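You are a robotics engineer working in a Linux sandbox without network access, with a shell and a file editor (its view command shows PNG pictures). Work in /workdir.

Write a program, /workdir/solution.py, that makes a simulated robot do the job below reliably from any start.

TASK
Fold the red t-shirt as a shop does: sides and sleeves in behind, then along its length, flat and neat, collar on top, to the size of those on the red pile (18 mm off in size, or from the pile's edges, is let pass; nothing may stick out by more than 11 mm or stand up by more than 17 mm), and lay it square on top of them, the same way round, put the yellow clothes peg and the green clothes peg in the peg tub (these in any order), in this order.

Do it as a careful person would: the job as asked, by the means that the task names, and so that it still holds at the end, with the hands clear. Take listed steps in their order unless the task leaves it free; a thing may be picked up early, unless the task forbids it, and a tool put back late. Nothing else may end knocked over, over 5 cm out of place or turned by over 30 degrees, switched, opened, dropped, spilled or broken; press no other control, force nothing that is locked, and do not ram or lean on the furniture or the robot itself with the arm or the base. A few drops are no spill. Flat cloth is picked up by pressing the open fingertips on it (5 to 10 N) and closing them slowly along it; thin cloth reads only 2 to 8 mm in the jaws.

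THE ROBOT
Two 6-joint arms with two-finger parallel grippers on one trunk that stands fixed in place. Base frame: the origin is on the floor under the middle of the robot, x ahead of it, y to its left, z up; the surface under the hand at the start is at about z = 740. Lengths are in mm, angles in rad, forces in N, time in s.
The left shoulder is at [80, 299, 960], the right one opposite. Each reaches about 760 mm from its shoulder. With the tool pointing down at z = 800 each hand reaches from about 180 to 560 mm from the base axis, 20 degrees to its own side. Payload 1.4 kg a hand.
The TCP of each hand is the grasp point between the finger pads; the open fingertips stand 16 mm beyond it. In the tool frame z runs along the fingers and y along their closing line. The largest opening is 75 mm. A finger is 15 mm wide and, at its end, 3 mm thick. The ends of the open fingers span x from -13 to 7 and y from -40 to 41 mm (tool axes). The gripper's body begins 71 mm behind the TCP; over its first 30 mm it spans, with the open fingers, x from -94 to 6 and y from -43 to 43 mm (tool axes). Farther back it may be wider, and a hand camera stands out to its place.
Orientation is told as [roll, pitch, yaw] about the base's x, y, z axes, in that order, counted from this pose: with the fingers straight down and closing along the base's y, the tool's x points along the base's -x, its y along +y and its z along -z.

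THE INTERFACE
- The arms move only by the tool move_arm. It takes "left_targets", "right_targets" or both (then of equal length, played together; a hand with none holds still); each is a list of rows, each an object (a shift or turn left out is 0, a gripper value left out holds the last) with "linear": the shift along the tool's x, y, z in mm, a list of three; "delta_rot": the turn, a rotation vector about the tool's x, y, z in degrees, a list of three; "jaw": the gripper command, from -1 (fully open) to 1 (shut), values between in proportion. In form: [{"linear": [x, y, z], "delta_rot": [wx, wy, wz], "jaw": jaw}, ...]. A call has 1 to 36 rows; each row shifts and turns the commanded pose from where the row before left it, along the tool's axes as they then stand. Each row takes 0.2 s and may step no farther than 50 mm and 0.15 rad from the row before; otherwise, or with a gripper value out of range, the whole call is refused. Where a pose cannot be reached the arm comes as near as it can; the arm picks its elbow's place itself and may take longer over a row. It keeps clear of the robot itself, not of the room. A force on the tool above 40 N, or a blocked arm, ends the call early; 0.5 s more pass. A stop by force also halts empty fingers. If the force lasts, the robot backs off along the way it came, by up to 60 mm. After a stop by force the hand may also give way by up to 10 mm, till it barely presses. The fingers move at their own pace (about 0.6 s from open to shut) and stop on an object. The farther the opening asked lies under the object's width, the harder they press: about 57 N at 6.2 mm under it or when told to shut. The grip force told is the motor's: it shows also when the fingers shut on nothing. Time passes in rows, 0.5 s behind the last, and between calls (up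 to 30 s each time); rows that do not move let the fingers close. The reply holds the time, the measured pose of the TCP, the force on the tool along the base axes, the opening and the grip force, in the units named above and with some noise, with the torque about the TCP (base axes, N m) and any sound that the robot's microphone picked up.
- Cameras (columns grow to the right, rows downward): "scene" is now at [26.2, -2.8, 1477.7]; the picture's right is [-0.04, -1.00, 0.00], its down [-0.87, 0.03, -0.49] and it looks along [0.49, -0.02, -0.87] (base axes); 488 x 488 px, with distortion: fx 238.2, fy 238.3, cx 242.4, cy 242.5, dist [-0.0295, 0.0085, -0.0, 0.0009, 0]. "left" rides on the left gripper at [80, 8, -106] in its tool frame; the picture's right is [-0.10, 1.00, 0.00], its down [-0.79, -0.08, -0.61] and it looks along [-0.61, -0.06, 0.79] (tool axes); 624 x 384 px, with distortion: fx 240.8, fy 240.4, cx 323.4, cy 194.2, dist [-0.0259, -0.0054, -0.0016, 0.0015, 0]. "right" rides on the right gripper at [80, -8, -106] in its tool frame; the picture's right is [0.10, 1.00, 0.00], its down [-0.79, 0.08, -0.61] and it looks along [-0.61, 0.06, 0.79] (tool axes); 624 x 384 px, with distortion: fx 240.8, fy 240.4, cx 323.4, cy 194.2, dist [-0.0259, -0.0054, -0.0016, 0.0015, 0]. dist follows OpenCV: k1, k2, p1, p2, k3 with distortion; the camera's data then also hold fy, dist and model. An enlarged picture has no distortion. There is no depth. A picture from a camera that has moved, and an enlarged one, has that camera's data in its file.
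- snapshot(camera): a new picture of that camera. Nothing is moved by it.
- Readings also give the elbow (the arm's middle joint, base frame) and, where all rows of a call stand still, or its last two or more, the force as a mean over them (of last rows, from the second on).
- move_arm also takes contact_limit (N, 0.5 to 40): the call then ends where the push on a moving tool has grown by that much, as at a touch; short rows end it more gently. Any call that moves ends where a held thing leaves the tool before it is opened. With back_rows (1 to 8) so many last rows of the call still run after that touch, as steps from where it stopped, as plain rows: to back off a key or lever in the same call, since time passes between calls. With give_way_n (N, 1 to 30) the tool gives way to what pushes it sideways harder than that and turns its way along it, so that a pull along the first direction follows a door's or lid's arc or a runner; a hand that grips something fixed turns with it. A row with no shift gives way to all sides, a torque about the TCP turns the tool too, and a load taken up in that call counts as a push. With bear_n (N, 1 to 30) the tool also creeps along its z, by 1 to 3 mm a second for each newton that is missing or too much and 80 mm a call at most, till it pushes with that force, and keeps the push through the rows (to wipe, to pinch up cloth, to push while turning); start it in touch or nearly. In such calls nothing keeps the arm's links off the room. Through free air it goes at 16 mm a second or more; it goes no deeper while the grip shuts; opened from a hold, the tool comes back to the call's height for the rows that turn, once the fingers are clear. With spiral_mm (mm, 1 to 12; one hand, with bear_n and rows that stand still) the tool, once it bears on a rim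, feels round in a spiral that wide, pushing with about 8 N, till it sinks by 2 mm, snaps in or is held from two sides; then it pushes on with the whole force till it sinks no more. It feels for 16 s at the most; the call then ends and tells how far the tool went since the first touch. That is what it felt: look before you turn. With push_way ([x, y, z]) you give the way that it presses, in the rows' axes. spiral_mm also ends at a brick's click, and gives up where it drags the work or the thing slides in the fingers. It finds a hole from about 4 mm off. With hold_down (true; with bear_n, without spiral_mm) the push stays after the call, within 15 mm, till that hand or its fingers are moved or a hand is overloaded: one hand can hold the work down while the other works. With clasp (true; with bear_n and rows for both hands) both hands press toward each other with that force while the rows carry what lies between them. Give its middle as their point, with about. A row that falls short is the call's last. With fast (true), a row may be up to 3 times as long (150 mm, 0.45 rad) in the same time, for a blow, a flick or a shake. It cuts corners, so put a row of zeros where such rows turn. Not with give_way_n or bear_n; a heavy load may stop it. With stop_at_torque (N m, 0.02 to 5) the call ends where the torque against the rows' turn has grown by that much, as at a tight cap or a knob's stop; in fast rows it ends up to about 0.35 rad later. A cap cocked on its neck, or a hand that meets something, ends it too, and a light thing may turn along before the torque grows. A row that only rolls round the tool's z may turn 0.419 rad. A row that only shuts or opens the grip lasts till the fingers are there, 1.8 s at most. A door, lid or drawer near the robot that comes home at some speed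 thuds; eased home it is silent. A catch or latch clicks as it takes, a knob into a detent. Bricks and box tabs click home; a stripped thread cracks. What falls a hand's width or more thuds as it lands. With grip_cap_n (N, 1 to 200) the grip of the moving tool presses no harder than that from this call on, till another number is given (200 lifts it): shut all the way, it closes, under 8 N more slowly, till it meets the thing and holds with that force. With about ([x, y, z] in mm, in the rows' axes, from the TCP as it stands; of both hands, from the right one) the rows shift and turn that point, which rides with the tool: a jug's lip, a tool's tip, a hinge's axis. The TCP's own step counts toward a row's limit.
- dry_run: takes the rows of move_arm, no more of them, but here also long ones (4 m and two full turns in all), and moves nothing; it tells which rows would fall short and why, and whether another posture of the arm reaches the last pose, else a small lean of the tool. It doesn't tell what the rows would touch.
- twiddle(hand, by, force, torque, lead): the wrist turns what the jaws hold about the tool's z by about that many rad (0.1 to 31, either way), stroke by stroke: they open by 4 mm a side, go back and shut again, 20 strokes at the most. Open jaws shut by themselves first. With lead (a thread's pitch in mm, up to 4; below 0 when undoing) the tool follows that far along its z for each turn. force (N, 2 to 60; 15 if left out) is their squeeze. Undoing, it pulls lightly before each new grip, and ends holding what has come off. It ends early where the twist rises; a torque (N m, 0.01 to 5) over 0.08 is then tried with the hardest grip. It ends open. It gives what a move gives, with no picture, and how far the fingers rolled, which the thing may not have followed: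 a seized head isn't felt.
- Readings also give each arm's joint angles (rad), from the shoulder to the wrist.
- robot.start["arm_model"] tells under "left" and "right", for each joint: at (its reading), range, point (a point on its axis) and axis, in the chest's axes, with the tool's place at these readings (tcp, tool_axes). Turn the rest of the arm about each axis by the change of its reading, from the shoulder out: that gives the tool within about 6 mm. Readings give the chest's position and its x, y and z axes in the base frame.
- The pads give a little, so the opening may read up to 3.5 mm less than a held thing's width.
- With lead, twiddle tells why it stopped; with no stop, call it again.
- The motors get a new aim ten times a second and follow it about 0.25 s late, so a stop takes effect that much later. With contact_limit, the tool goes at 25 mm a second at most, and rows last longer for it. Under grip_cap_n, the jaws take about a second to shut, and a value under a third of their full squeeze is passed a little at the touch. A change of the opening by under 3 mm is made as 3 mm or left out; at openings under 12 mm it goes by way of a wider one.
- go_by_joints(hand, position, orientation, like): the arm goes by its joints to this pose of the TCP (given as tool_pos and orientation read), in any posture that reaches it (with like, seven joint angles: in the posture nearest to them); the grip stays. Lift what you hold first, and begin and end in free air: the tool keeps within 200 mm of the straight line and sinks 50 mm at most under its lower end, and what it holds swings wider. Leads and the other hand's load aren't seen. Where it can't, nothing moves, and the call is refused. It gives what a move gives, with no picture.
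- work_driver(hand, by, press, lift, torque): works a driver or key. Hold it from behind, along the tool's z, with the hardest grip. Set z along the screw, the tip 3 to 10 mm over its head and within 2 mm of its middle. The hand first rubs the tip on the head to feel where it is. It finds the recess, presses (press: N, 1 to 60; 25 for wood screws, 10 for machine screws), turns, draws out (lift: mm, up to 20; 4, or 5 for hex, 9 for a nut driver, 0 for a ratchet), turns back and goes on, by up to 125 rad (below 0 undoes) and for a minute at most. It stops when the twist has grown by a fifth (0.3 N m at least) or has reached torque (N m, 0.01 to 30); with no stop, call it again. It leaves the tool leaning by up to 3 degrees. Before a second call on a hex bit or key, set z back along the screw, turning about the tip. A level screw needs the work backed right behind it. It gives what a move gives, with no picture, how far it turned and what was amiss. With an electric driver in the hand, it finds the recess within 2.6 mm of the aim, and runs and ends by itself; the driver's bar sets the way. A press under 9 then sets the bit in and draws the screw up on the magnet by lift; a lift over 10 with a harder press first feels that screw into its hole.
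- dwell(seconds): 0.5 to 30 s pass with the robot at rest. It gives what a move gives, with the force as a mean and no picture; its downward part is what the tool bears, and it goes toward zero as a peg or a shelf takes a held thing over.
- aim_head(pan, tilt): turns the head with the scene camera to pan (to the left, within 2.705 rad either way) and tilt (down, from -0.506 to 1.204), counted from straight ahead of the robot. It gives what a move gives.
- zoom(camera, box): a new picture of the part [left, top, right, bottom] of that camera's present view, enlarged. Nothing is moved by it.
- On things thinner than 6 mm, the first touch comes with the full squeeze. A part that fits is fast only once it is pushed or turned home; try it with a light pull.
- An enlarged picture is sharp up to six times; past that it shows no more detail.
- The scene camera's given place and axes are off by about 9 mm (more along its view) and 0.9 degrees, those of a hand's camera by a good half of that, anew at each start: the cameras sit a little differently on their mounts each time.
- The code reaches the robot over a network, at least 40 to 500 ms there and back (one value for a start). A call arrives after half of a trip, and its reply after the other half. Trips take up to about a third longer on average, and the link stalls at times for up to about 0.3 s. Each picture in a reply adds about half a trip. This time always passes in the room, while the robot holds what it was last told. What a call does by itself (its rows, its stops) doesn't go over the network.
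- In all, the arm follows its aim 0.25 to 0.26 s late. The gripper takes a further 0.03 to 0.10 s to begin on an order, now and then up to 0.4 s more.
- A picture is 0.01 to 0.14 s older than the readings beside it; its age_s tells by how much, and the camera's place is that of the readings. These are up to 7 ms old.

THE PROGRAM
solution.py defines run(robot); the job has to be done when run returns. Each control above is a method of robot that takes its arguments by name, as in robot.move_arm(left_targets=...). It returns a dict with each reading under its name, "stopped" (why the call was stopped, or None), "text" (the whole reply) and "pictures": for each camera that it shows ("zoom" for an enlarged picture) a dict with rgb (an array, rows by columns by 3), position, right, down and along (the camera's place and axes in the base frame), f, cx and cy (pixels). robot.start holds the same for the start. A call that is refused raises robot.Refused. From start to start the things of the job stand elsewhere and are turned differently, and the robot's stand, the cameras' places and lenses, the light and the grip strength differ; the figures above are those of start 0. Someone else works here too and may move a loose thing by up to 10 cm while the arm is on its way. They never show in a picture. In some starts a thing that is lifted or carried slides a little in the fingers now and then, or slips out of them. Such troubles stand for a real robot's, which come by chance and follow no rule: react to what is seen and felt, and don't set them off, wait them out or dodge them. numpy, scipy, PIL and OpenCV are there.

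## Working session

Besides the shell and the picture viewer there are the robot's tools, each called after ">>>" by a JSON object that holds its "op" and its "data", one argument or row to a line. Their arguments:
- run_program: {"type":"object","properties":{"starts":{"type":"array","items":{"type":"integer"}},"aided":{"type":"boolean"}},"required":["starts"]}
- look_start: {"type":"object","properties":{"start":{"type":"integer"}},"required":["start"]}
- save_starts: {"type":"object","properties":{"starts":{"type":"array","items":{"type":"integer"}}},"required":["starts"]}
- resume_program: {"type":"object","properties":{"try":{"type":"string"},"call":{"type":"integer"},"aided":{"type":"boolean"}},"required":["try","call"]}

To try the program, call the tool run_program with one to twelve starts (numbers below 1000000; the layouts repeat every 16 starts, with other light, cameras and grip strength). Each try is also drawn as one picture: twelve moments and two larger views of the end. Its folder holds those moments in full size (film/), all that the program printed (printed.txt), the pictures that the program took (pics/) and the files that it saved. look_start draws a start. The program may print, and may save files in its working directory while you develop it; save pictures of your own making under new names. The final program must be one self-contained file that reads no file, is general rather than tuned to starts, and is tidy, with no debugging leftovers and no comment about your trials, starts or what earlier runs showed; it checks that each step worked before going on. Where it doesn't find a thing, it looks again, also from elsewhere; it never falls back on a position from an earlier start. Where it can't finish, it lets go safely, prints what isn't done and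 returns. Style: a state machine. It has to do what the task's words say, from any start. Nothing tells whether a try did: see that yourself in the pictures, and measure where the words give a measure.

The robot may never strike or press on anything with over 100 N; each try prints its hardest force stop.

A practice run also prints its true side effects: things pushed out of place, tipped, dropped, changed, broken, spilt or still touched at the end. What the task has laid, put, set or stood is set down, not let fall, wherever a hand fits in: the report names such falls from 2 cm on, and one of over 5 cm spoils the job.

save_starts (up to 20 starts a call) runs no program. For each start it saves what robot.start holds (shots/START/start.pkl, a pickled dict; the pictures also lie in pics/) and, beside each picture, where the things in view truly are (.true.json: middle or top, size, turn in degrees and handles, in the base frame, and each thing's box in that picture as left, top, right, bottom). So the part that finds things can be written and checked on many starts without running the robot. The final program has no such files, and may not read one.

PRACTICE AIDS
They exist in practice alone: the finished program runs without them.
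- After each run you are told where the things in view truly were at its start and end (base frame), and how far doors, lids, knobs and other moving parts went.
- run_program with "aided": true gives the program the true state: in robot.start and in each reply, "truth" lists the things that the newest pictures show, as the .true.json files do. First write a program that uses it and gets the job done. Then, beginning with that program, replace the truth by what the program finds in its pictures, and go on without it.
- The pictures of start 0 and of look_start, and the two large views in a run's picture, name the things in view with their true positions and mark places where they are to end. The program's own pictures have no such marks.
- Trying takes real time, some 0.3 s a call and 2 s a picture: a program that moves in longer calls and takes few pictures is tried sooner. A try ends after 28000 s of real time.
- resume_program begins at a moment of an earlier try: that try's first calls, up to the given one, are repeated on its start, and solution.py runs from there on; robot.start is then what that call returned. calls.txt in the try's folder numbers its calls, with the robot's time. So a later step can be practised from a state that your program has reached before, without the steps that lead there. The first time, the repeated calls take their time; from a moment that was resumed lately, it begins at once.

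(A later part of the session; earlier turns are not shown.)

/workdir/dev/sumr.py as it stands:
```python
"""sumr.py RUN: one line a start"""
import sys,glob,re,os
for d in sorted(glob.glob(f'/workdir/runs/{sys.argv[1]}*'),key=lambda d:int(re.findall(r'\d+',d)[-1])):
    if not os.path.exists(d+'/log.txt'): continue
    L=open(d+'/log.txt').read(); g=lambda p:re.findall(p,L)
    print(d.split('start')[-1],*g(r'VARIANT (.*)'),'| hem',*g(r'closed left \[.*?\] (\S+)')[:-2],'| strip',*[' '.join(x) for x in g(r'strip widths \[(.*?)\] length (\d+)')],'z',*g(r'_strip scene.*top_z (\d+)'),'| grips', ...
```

>>> {"op": "run_program", "data": {
  "starts": [50,68,53,60,56,49,48,54,62,57,55,51],
  "aided": true
}}

```text
start 50: the program ran to its end; ended at 265 s after 216 calls; force stops 0; side effects: ts pile was pushed out of place; picture: runs/033_start50/film.png
truly, at the start (base frame, mm): red t-shirt middle [507.0, -250.0, 742.0], its own corners (two of the hem, then the upper outer ends) [[242.0, -75.0, 742.0], [253.0, -439.0, 743.0], [641.0, -521.0, 742.0], [626.0, 28.0, 742.0]], the middle of its top edge [731.0, -244.0, 742.0], 100% lying open; yellow clothes peg middle [382.0, 193.0, 748.0], turned 110.0 degrees; tub top [485.0, 140.0, 744.0], turned -90.0 degrees; green clothes peg middle [364.0, -13.0, 748.0], turned -179.0 degrees; peg tub middle [485.0, 140.0, 760.0], turned -90.0 degrees
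truly, at the end (base frame, mm): red t-shirt middle [342.0, -320.0, 795.0], its own corners (two of the hem, then the upper outer ends) [[453.0, -263.0, 786.0], [462.0, -355.0, 791.0], [388.0, -286.0, 803.0], [384.0, -366.0, 804.0]], the middle of its top edge [451.0, -303.0, 784.0], 27% lying open; yellow clothes peg middle [382.0, 193.0, 748.0], turned 110.0 degrees; tub top [485.0, 140.0, 744.0], turned -90.0 degrees; green clothes peg middle [352.0, 80.0, 748.0], turned -177.0 degrees; folded red t-shirt middle [349.0, -323.0, 771.0], turned -85.0 degrees; peg tub middle [485.0, 140.0, 760.0], turned -90.0 degrees; folded red t-shirt middle [352.0, -330.0, 750.0], turned -88.0 degrees
check_shirt: the shirt's front does not show on the pile
t 265.2 undone ['shirt', 'green', 'yellow', 'pile']

start 68: the program ran to its end; ended at 260 s after 203 calls; force stops 0; side effects: ts pile was pushed out of place; picture: runs/033_start68/film.png
truly, at the start (base frame, mm): red t-shirt middle [494.0, -295.0, 742.0], its own corners (two of the hem, then the upper outer ends) [[234.0, -113.0, 742.0], [234.0, -477.0, 743.0], [621.0, -569.0, 743.0], [621.0, -21.0, 743.0]], the middle of its top edge [718.0, -295.0, 742.0], 100% lying open; yellow clothes peg middle [322.0, 144.0, 748.0], turned -77.0 degrees; tub top [485.0, 90.0, 744.0], turned -90.0 degrees; green clothes peg middle [310.0, 54.0, 748.0], turned -146.0 degrees; peg tub middle [485.0, 90.0, 760.0], turned -90.0 degrees
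truly, at the end (base frame, mm): red t-shirt middle [347.0, -363.0, 795.0], its own corners (two of the hem, then the upper outer ends) [[471.0, -341.0, 784.0], [458.0, -372.0, 789.0], [375.0, -329.0, 791.0], [373.0, -390.0, 812.0]], the middle of its top edge [473.0, -365.0, 792.0], 27% lying open; yellow clothes peg middle [322.0, 144.0, 748.0], turned -77.0 degrees; tub top [485.0, 90.0, 744.0], turned -90.0 degrees; green clothes peg middle [310.0, 54.0, 748.0], turned -146.0 degrees; folded red t-shirt middle [360.0, -364.0, 771.0], turned -89.0 degrees; folded red t-shirt middle [358.0, -373.0, 750.0], turned -91.0 degrees; peg tub middle [485.0, 90.0, 760.0], turned -90.0 degrees
t 259.8 undone ['green', 'yellow', 'pile']

start 53: the program ran to its end; ended at 298 s after 208 calls; force stops 0; side effects: ts pile was pushed out of place; picture: runs/033_start53/film.png
truly, at the start (base frame, mm): red t-shirt middle [524.0, -289.0, 742.0], its own corners (two of the hem, then the upper outer ends) [[270.0, -99.0, 742.0], [259.0, -464.0, 743.0], [642.0, -567.0, 743.0], [659.0, -19.0, 742.0]], the middle of its top edge [748.0, -296.0, 742.0], 100% lying open; yellow clothes peg middle [337.0, 168.0, 748.0], turned -113.0 degrees; tub top [535.0, 90.0, 744.0], turned -90.0 degrees; green clothes peg middle [391.0, 12.0, 748.0], turned 108.0 degrees; peg tub middle [535.0, 90.0, 760.0], turned -90.0 degrees
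truly, at the end (base frame, mm): red t-shirt middle [330.0, -360.0, 794.0], its own corners (two of the hem, then the upper outer ends) [[450.0, -274.0, 794.0], [439.0, -404.0, 789.0], [404.0, -336.0, 787.0], [369.0, -378.0, 805.0]], the middle of its top edge [443.0, -344.0, 785.0], 28% lying open; yellow clothes peg middle [337.0, 168.0, 748.0], turned -113.0 degrees; tub top [535.0, 90.0, 744.0], turned -90.0 degrees; green clothes peg middle [392.0, 50.0, 748.0], turned 179.0 degrees; folded red t-shirt middle [343.0, -358.0, 771.0], turned -88.0 degrees; folded red t-shirt middle [341.0, -366.0, 750.0], turned -91.0 degrees; peg tub middle [535.0, 90.0, 760.0], turned -90.0 degrees
t 298.2 undone ['green', 'yellow', 'pile']

start 60: the program ran to its end; ended at 275 s after 216 calls; force stops 0; side effects: ts pile was pushed out of place; picture: runs/033_start60/film.png
truly, at the start (base frame, mm): red t-shirt middle [544.0, -195.0, 742.0], its own corners (two of the hem, then the upper outer ends) [[284.0, -13.0, 742.0], [284.0, -377.0, 743.0], [671.0, -470.0, 743.0], [671.0, 79.0, 743.0]], the middle of its top edge [768.0, -195.0, 742.0], 100% lying open; yellow clothes peg middle [299.0, 234.0, 748.0], turned 112.0 degrees; tub top [486.0, 226.0, 744.0], turned 57.0 degrees; green clothes peg middle [440.0, 34.0, 748.0], turned 178.0 degrees; peg tub middle [486.0, 226.0, 760.0], turned 57.0 degrees
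truly, at the end (base frame, mm): red t-shirt middle [338.0, -318.0, 796.0], its own corners (two of the hem, then the upper outer ends) [[474.0, -265.0, 796.0], [450.0, -336.0, 792.0], [369.0, -245.0, 798.0], [368.0, -370.0, 804.0]], the middle of its top edge [454.0, -341.0, 798.0], 25% lying open; yellow clothes peg middle [299.0, 234.0, 748.0], turned 112.0 degrees; tub top [486.0, 226.0, 744.0], turned 57.0 degrees; green clothes peg middle [377.0, 133.0, 748.0], turned 178.0 degrees; peg tub middle [486.0, 226.0, 760.0], turned 57.0 degrees; folded red t-shirt middle [345.0, -328.0, 771.0], turned -90.0 degrees; folded red t-shirt middle [345.0, -340.0, 750.0], turned -93.0 degrees
t 274.6 undone ['green', 'yellow', 'pile']

start 56: the program ran to its end; ended at 275 s after 199 calls; force stops 0; side effects: ts pile was pushed out of place; picture: runs/033_start56/film.png
truly, at the start (base frame, mm): red t-shirt middle [494.0, -95.0, 742.0], its own corners (two of the hem, then the upper outer ends) [[234.0, 87.0, 742.0], [234.0, -277.0, 743.0], [621.0, -370.0, 743.0], [621.0, 179.0, 743.0]], the middle of its top edge [718.0, -95.0, 742.0], 100% lying open; yellow clothes peg middle [362.0, 314.0, 748.0], turned 3.0 degrees; tub top [485.0, 290.0, 744.0], turned -90.0 degrees; green clothes peg middle [265.0, 125.0, 748.0], turned 168.0 degrees; peg tub middle [485.0, 290.0, 760.0], turned -90.0 degrees; folded red t-shirt middle [361.0, -420.0, 771.0], turned -88.0 degrees; folded red t-shirt middle [359.0, -427.0, 750.0], turned -91.0 degrees
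truly, at the end (base frame, mm): red t-shirt middle [346.0, -323.0, 793.0], its own corners (two of the hem, then the upper outer ends) [[457.0, -201.0, 749.0], [468.0, -369.0, 793.0], [396.0, -314.0, 791.0], [394.0, -333.0, 804.0]], the middle of its top edge [462.0, -303.0, 790.0], 30% lying open; yellow clothes peg middle [362.0, 314.0, 748.0], turned 3.0 degrees; green clothes peg middle [265.0, 125.0, 748.0], turned 168.0 degrees; peg tub middle [485.0, 290.0, 760.0], turned -90.0 degrees; folded red t-shirt middle [360.0, -333.0, 771.0], turned -85.0 degrees; folded red t-shirt middle [362.0, -340.0, 750.0], turned -88.0 degrees
t 274.4 undone ['green', 'yellow', 'pile']

start 49: the program ran to its end; ended at 230 s after 186 calls; force stops 0; side effects: ts pile was pushed out of place; picture: runs/033_start49/film.png
truly, at the start (base frame, mm): red t-shirt middle [448.0, -185.0, 742.0], its own corners (two of the hem, then the upper outer ends) [[186.0, -6.0, 742.0], [191.0, -371.0, 743.0], [578.0, -458.0, 742.0], [571.0, 91.0, 742.0]], the middle of its top edge [672.0, -182.0, 742.0], 100% lying open; yellow clothes peg middle [345.0, 145.0, 748.0], turned -109.0 degrees; tub top [435.0, 190.0, 744.0], turned -90.0 degrees; green clothes peg middle [238.0, 128.0, 748.0], turned 124.0 degrees; peg tub middle [435.0, 190.0, 760.0], turned -90.0 degrees
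truly, at the end (base frame, mm): red t-shirt middle [345.0, -324.0, 794.0], its own corners (two of the hem, then the upper outer ends) [[462.0, -279.0, 785.0], [454.0, -349.0, 795.0], [397.0, -286.0, 799.0], [379.0, -368.0, 799.0]], the middle of its top edge [453.0, -315.0, 785.0], 27% lying open; yellow clothes peg middle [345.0, 145.0, 748.0], turned -109.0 degrees; tub top [435.0, 190.0, 744.0], turned -90.0 degrees; green clothes peg middle [238.0, 128.0, 748.0], turned 124.0 degrees; peg tub middle [435.0, 190.0, 760.0], turned -90.0 degrees; folded red t-shirt middle [355.0, -327.0, 771.0], turned -88.0 degrees; folded red t-shirt middle [353.0, -340.0, 750.0], turned -90.0 degrees
t 229.6 undone ['green', 'yellow', 'pile']

start 48: the program ran to its end; ended at 258 s after 210 calls; force stops 0; side effects: ts pile was pushed out of place; picture: runs/033_start48/film.png
truly, at the start (base frame, mm): red t-shirt middle [457.0, -104.0, 742.0], its own corners (two of the hem, then the upper outer ends) [[197.0, 78.0, 742.0], [197.0, -286.0, 743.0], [584.0, -378.0, 742.0], [584.0, 170.0, 742.0]], the middle of its top edge [681.0, -104.0, 742.0], 100% lying open; yellow clothes peg middle [304.0, 363.0, 748.0], turned 162.0 degrees; tub top [435.0, 290.0, 744.0], turned -90.0 degrees; green clothes peg middle [339.0, 226.0, 748.0], turned -67.0 degrees; peg tub middle [435.0, 290.0, 760.0], turned -90.0 degrees
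truly, at the end (base frame, mm): red t-shirt middle [349.0, -301.0, 796.0], its own corners (two of the hem, then the upper outer ends) [[466.0, -243.0, 785.0], [454.0, -319.0, 789.0], [399.0, -274.0, 786.0], [401.0, -318.0, 817.0]], the middle of its top edge [460.0, -304.0, 783.0], 26% lying open; yellow clothes peg middle [304.0, 363.0, 748.0], turned 162.0 degrees; green clothes peg middle [339.0, 226.0, 748.0], turned -67.0 degrees; peg tub middle [435.0, 290.0, 760.0], turned -90.0 degrees; folded red t-shirt middle [362.0, -321.0, 750.0], turned -87.0 degrees; folded red t-shirt middle [358.0, -306.0, 771.0], turned -84.0 degrees
t 257.5 undone ['green', 'yellow', 'pile']

start 54: the program ran to its end; ended at 312 s after 186 calls; force stops 0; side effects: ts pile was pushed out of place; picture: runs/033_start54/film.png
truly, at the start (base frame, mm): red t-shirt middle [444.0, -245.0, 742.0], its own corners (two of the hem, then the upper outer ends) [[184.0, -63.0, 742.0], [184.0, -427.0, 743.0], [571.0, -520.0, 743.0], [571.0, 29.0, 743.0]], the middle of its top edge [668.0, -245.0, 742.0], 100% lying open; yellow clothes peg middle [217.0, 217.0, 748.0], turned -1.0 degrees; tub top [435.0, 140.0, 744.0], turned -90.0 degrees; green clothes peg middle [281.0, 74.0, 748.0], turned 4.0 degrees; peg tub middle [435.0, 140.0, 760.0], turned -90.0 degrees
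truly, at the end (base frame, mm): red t-shirt middle [338.0, -322.0, 794.0], its own corners (two of the hem, then the upper outer ends) [[451.0, -291.0, 788.0], [445.0, -355.0, 791.0], [394.0, -297.0, 789.0], [376.0, -367.0, 804.0]], the middle of its top edge [450.0, -313.0, 786.0], 27% lying open; yellow clothes peg middle [217.0, 217.0, 748.0], turned -1.0 degrees; tub top [435.0, 140.0, 744.0], turned -90.0 degrees; green clothes peg middle [281.0, 74.0, 748.0], turned 4.0 degrees; peg tub middle [435.0, 140.0, 760.0], turned -90.0 degrees; folded red t-shirt middle [356.0, -346.0, 750.0], turned -90.0 degrees; folded red t-shirt middle [353.0, -324.0, 771.0], turned -88.0 degrees
t 311.4 undone ['green', 'yellow', 'pile']

start 62: the program ran to its end; ended at 268 s after 210 calls; force stops 0; side effects: ts pile was pushed out of place; picture: runs/033_start62/film.png
truly, at the start (base frame, mm): red t-shirt middle [452.0, -103.0, 742.0], its own corners (two of the hem, then the upper outer ends) [[196.0, 84.0, 742.0], [189.0, -281.0, 743.0], [573.0, -380.0, 743.0], [584.0, 169.0, 742.0]], the middle of its top edge [676.0, -108.0, 742.0], 100% lying open; yellow clothes peg middle [323.0, 427.0, 748.0], turned -7.0 degrees; tub top [435.0, 290.0, 744.0], turned -90.0 degrees; green clothes peg middle [373.0, 141.0, 748.0], turned -29.0 degrees; peg tub middle [435.0, 290.0, 760.0], turned -90.0 degrees
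truly, at the end (base frame, mm): red t-shirt middle [346.0, -318.0, 794.0], its own corners (two of the hem, then the upper outer ends) [[451.0, -275.0, 790.0], [449.0, -338.0, 794.0], [406.0, -298.0, 791.0], [393.0, -327.0, 800.0]], the middle of its top edge [459.0, -299.0, 783.0], 28% lying open; yellow clothes peg middle [323.0, 427.0, 748.0], turned -7.0 degrees; green clothes peg middle [373.0, 141.0, 748.0], turned -29.0 degrees; peg tub middle [435.0, 290.0, 760.0], turned -90.0 degrees; folded red t-shirt middle [360.0, -338.0, 750.0], turned -89.0 degrees; folded red t-shirt middle [360.0, -323.0, 771.0], turned -87.0 degrees
t 268.0 undone ['green', 'yellow', 'pile']

start 57: the program ran to its end; ended at 236 s after 199 calls; force stops 1, the hardest at 40 N; side effects: ts tub was pushed out of place; picture: runs/033_start57/film.png
truly, at the start (base frame, mm): red t-shirt middle [454.0, -89.0, 742.0], its own corners (two of the hem, then the upper outer ends) [[186.0, 82.0, 742.0], [203.0, -283.0, 743.0], [593.0, -357.0, 742.0], [568.0, 191.0, 742.0]], the middle of its top edge [678.0, -79.0, 742.0], 100% lying open; yellow clothes peg middle [219.0, 344.0, 748.0], turned -113.0 degrees; tub top [435.0, 290.0, 744.0], turned -90.0 degrees; green clothes peg middle [264.0, 244.0, 748.0], turned 26.0 degrees; peg tub middle [435.0, 290.0, 760.0], turned -90.0 degrees
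truly, at the end (base frame, mm): red t-shirt middle [509.0, 32.0, 755.0], its own corners (two of the hem, then the upper outer ends) [[262.0, 41.0, 746.0], [264.0, -10.0, 741.0], [619.0, 19.0, 741.0], [639.0, 51.0, 749.0]], the middle of its top edge [720.0, 40.0, 742.0], 26% lying open; yellow clothes peg middle [541.0, 241.0, 753.0], turned -101.0 degrees; tub top [512.0, 261.0, 744.0], turned -100.0 degrees; green clothes peg middle [511.0, 255.0, 752.0], turned -107.0 degrees; folded red t-shirt middle [362.0, -474.0, 771.0], turned -77.0 degrees; folded red t-shirt middle [365.0, -475.0, 750.0], turned -80.0 degrees; peg tub middle [512.0, 261.0, 760.0], turned -100.0 degrees
fold_sides: left hand would fall short: row 16 (row 16: the arm would meet the other arm; short by 8.0 mm and 0.0 rad; another posture of the arm reaches the last
t 235.6 undone ['shirt']

start 55: the program ran to its end; ended at 253 s after 206 calls; force stops 0; side effects: ts pile was pushed out of place; picture: runs/033_start55/film.png
truly, at the start (base frame, mm): red t-shirt middle [459.0, -194.0, 742.0], its own corners (two of the hem, then the upper outer ends) [[196.0, -17.0, 742.0], [203.0, -382.0, 743.0], [591.0, -465.0, 743.0], [580.0, 83.0, 742.0]], the middle of its top edge [683.0, -189.0, 742.0], 100% lying open; yellow clothes peg middle [282.0, 242.0, 748.0], turned 173.0 degrees; tub top [435.0, 190.0, 744.0], turned -90.0 degrees; green clothes peg middle [350.0, 44.0, 748.0], turned -141.0 degrees; peg tub middle [435.0, 190.0, 760.0], turned -90.0 degrees
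truly, at the end (base frame, mm): red t-shirt middle [337.0, -333.0, 794.0], its own corners (two of the hem, then the upper outer ends) [[446.0, -319.0, 791.0], [438.0, -359.0, 803.0], [393.0, -321.0, 787.0], [372.0, -374.0, 806.0]], the middle of its top edge [449.0, -323.0, 793.0], 28% lying open; yellow clothes peg middle [282.0, 242.0, 748.0], turned 173.0 degrees; tub top [435.0, 190.0, 744.0], turned -90.0 degrees; green clothes peg middle [305.0, 100.0, 748.0], turned 178.0 degrees; peg tub middle [435.0, 190.0, 760.0], turned -90.0 degrees; folded red t-shirt middle [347.0, -338.0, 771.0], turned -91.0 degrees; folded red t-shirt middle [345.0, -352.0, 750.0], turned -94.0 degrees
t 253.2 undone ['green', 'yellow', 'pile']

start 51: the program ran to its end; ended at 233 s after 191 calls; force stops 0; side effects: ts pile was pushed out of place; picture: runs/033_start51/film.png
truly, at the start (base frame, mm): red t-shirt middle [494.0, -245.0, 742.0], its own corners (two of the hem, then the upper outer ends) [[234.0, -63.0, 742.0], [234.0, -427.0, 743.0], [621.0, -520.0, 743.0], [621.0, 29.0, 743.0]], the middle of its top edge [718.0, -245.0, 742.0], 100% lying open; yellow clothes peg middle [335.0, 137.0, 748.0], turned -81.0 degrees; tub top [485.0, 140.0, 744.0], turned -90.0 degrees; green clothes peg middle [342.0, 43.0, 748.0], turned -178.0 degrees; peg tub middle [485.0, 140.0, 760.0], turned -90.0 degrees
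truly, at the end (base frame, mm): red t-shirt middle [321.0, -324.0, 796.0], its own corners (two of the hem, then the upper outer ends) [[431.0, -286.0, 787.0], [413.0, -357.0, 791.0], [380.0, -309.0, 789.0], [365.0, -365.0, 815.0]], the middle of its top edge [425.0, -314.0, 783.0], 26% lying open; yellow clothes peg middle [335.0, 137.0, 748.0], turned -81.0 degrees; tub top [485.0, 140.0, 744.0], turned -90.0 degrees; green clothes peg middle [342.0, 43.0, 748.0], turned -178.0 degrees; peg tub middle [485.0, 140.0, 760.0], turned -90.0 degrees; folded red t-shirt middle [338.0, -324.0, 771.0], turned -86.0 degrees; folded red t-shirt middle [339.0, -335.0, 750.0], turned -89.0 degrees
t 233.3 undone ['green', 'yellow', 'pile']
```

```bash
cd /workdir; python3 dev/sumr.py 033; for d in runs/033*; do echo ${d##*start}; grep -h CYCLE $d/log.txt; done; grep -h ===== runs/033_start48/log.txt
```

```text
48 0 ACE 0.3 straight | hem 5.3 | strip 204.1 196.4 492 z 762 | grips 4.9, 7.0 6.5, 6.6 | top 823 |
49 1 ECA 0.42 roll | hem 3.0 | strip 198.5 200.8 491 z 763 | grips 6.5, 5.8 6.5, 6.8 | top 815 |
50 2 ACE 0.3 roll | hem 5.2 | strip 212.5 199.2 491 z 760 | grips 6.6, 5.2 7.0, 6.6 | top 818 | check_shirt the shirt's front does not s
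51 3 ECA 0.42 straight | hem 5.1 | strip 199.  201.6 488 z 766 | grips 6.3, 6.6 8.4, 7.8 | top 823 |
53 5 EAC 0.3 straight | hem 2.6 | strip 209.7 195.5 489 z 765 | grips 5.1, 5.1 6.4, 8.0 | top 821 |
54 6 CEA 0.42 straight | hem 5.0 | strip 196.7 202.6 494 z 760 | grips 6.8, 5.8 6.8, 6.5 | top 816 |
55 7 CAE 0.3 straight | hem 4.8 | strip 210.7 204.4 492 z 760 | grips 6.5, 5.0 6.7, 6.5 | top 816 |
56 8 CAE 0.3 roll | hem 3.2 | strip 224.5 212.6 489 z 766 | grips 6.3, 5.5 6.7, 6.3 | top 814 |
57 9 AEC 0.42 roll | hem | strip z | grips | top | fold_sides left hand would fall short: r
60 12 AEC 0.42 straight | hem 3.0 | strip 199.  186.8 490 z 766 | grips 6.3, 8.1 8.1, 8.4 | top 817 |
62 14 EAC 0.3 roll | hem 3.1 | strip 197.8 209.3 488 z 765 | grips 6.4, 6.4 6.7, 6.7 | top 818 |
68 4 CEA 0.42 roll | hem 2.4 | strip 195.8 228.3 503 z 770 | grips 4.2, 5.6 6.3, 7.0 | top 829 |
48
CYCLE 0 A [[1, 48, 742], [7, -19, 742], [388, 68, 741], [394, -47, 751]] [482, -1, 743]
CYCLE 1 C [[0, 50, 742], [6, -17, 742], [388, 60, 741], [394, -48, 754]] [482, -3, 744]
CYCLE 2 E [[2, 48, 742], [5, -24, 741], [380, 67, 741], [397, -50, 751]] [484, -7, 744]
49
CYCLE 0 E [[-5, 59, 742], [4, -48, 741], [380, 47, 741], [384, -55, 746]] [479, 9, 745]
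CYCLE 1 C [[-5, 48, 743], [6, -25, 741], [392, 60, 741], [387, -55, 747]] [480, 11, 745]
CYCLE 2 A [[-2, 49, 742], [10, -23, 741], [397, 56, 741], [392, -51, 745]] [481, 14, 745]
50
CYCLE 0 A [[-1, 43, 742], [4, -38, 742], [388, 65, 741], [395, -61, 749]] [481, 6, 743]
CYCLE 1 C [[0, 44, 742], [9, -33, 742], [396, 57, 741], [395, -61, 750]] [482, 8, 743]
CYCLE 2 E [[1, 44, 742], [8, -46, 741], [385, 52, 741], [395, -63, 746]] [482, 7, 742]
51
CYCLE 0 E [[-2, 60, 742], [3, -57, 741], [374, 51, 741], [389, -49, 745]] [481, 16, 742]
CYCLE 1 C [[0, 58, 742], [7, -24, 741], [391, 66, 742], [394, -53, 747]] [482, 14, 742]
CYCLE 2 A [[1, 55, 742], [9, -26, 741], [394, 61, 741], [394, -54, 746]] [481, 14, 742]
53
CYCLE 0 E [[-3, 57, 733], [16, -48, 730], [380, 40, 741], [384, -28, 745]] [484, 8, 742]
CYCLE 1 A [[-4, 66, 738], [17, -21, 731], [397, 70, 741], [380, -28, 745]] [483, 8, 742]
CYCLE 2 C [[1, 58, 735], [18, -29, 732], [393, 60, 741], [384, -27, 747]] [485, 8, 742]
54
CYCLE 0 C [[-1, 44, 742], [2, -35, 741], [390, 50, 741], [385, -58, 745]] [478, 7, 745]
CYCLE 1 E [[-2, 42, 742], [3, -58, 741], [380, 34, 741], [388, -60, 745]] [479, 8, 745]
CYCLE 2 A [[1, 42, 742], [11, -26, 741], [398, 52, 741], [394, -62, 745]] [482, 9, 746]
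55
CYCLE 0 C [[-1, 37, 745], [6, -21, 741], [389, 65, 741], [388, -60, 751]] [479, 12, 742]
CYCLE 1 A [[0, 35, 743], [9, -18, 741], [394, 60, 741], [394, -62, 752]] [479, 12, 742]
CYCLE 2 E [[-2, 41, 742], [3, -43, 741], [381, 42, 741], [388, -65, 746]] [479, 7, 742]
56
CYCLE 0 C [[6, 67, 742], [11, -35, 741], [394, 56, 741], [392, -29, 745]] [482, 18, 742]
CYCLE 1 A [[5, 52, 742], [12, -29, 741], [398, 60, 741], [395, -44, 745]] [482, 17, 742]
CYCLE 2 E [[5, 65, 742], [12, -54, 741], [383, 48, 741], [393, -38, 745]] [484, 19, 742]
57
CYCLE 0 A [[5, 56, 742], [19, -53, 742], [394, 79, 741], [401, -43, 750]] [484, 10, 742]
60
CYCLE 0 A [[1, 57, 742], [8, -26, 742], [387, 93, 741], [394, -44, 751]] [483, 1, 747]
CYCLE 1 E [[2, 57, 742], [7, -47, 741], [387, 52, 741], [397, -41, 746]] [484, 0, 747]
CYCLE 2 C [[1, 58, 742], [5, -26, 742], [385, 89, 741], [398, -43, 746]] [484, 1, 745]
62
CYCLE 0 E [[1, 56, 742], [6, -47, 741], [381, 51, 741], [382, -51, 745]] [483, 9, 742]
CYCLE 1 A [[5, 45, 742], [9, -36, 741], [394, 51, 741], [387, -46, 745]] [484, 7, 742]
CYCLE 2 C [[3, 47, 742], [11, -26, 741], [397, 44, 741], [381, -39, 745]] [482, 11, 742]
68
CYCLE 0 C [[0, 43, 742], [12, -11, 742], [377, 43, 741], [394, -53, 753]] [482, 5, 748]
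CYCLE 1 E [[17, 38, 742], [45, -19, 741], [372, 39, 741], [399, -14, 751]] [479, 7, 759]
CYCLE 2 A [[20, 37, 742], [56, 12, 742], [386, 20, 741], [399, -42, 753]] [487, 7, 746]
===== calibrate 0 0.0 wall 2744
===== survey 82 79.7 wall 2861
===== clear_lane 89 87.7 wall 2869
===== take_shirt 91 87.7 wall 2871
===== fold_sides 118 120.4 wall 3264
===== fetch_pile 145 167.8 wall 3979
===== take_middle 170 194.2 wall 4026
===== lay_on_pile 185 216.1 wall 4213
===== check_shirt 196 237.6 wall 4515
===== end 202 247.7 wall 4532
```

```bash
cd /workdir; ls; ls dev; wc -l dev/f*.py
```

```text
dev
pics
runs
shots
solution.py
start0
build.py
cal.py
cal2.pkl
cal2.py
cal3.py
cal4.py
clear.py
clear2.py
devlog.py
e1.py
e10.py
e11.py
e12.py
e13.py
e14.py
e15.py
e2.py
e3.py
e4.py
e5.py
e6.py
e7.py
e8.py
e9.py
f1_core.py
f2_see.py
f3_hands.py
f4_job.py
fake.py
kin.py
layouts.py
ld.py
lib0.py
lib1.py
m2.py
mk.py
mont.py
o_base.py
o_cyc.py
o_dry.py
o_plain.py
o_var.py
old
onpile.py
p1_core.py
p2_cloth.py
rect.py
sides.py
strips.py
sumr.py
t_cal.py
t_fake.py
t_ik.py
t_pile.py
t_probe.py
t_reach.py
t_see.py
t_sh.py
tmpl.py
tops.py
  698 dev/f1_core.py
  195 dev/f2_see.py
  171 dev/f3_hands.py
  466 dev/f4_job.py
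   26 dev/fake.py
 1556 total
```

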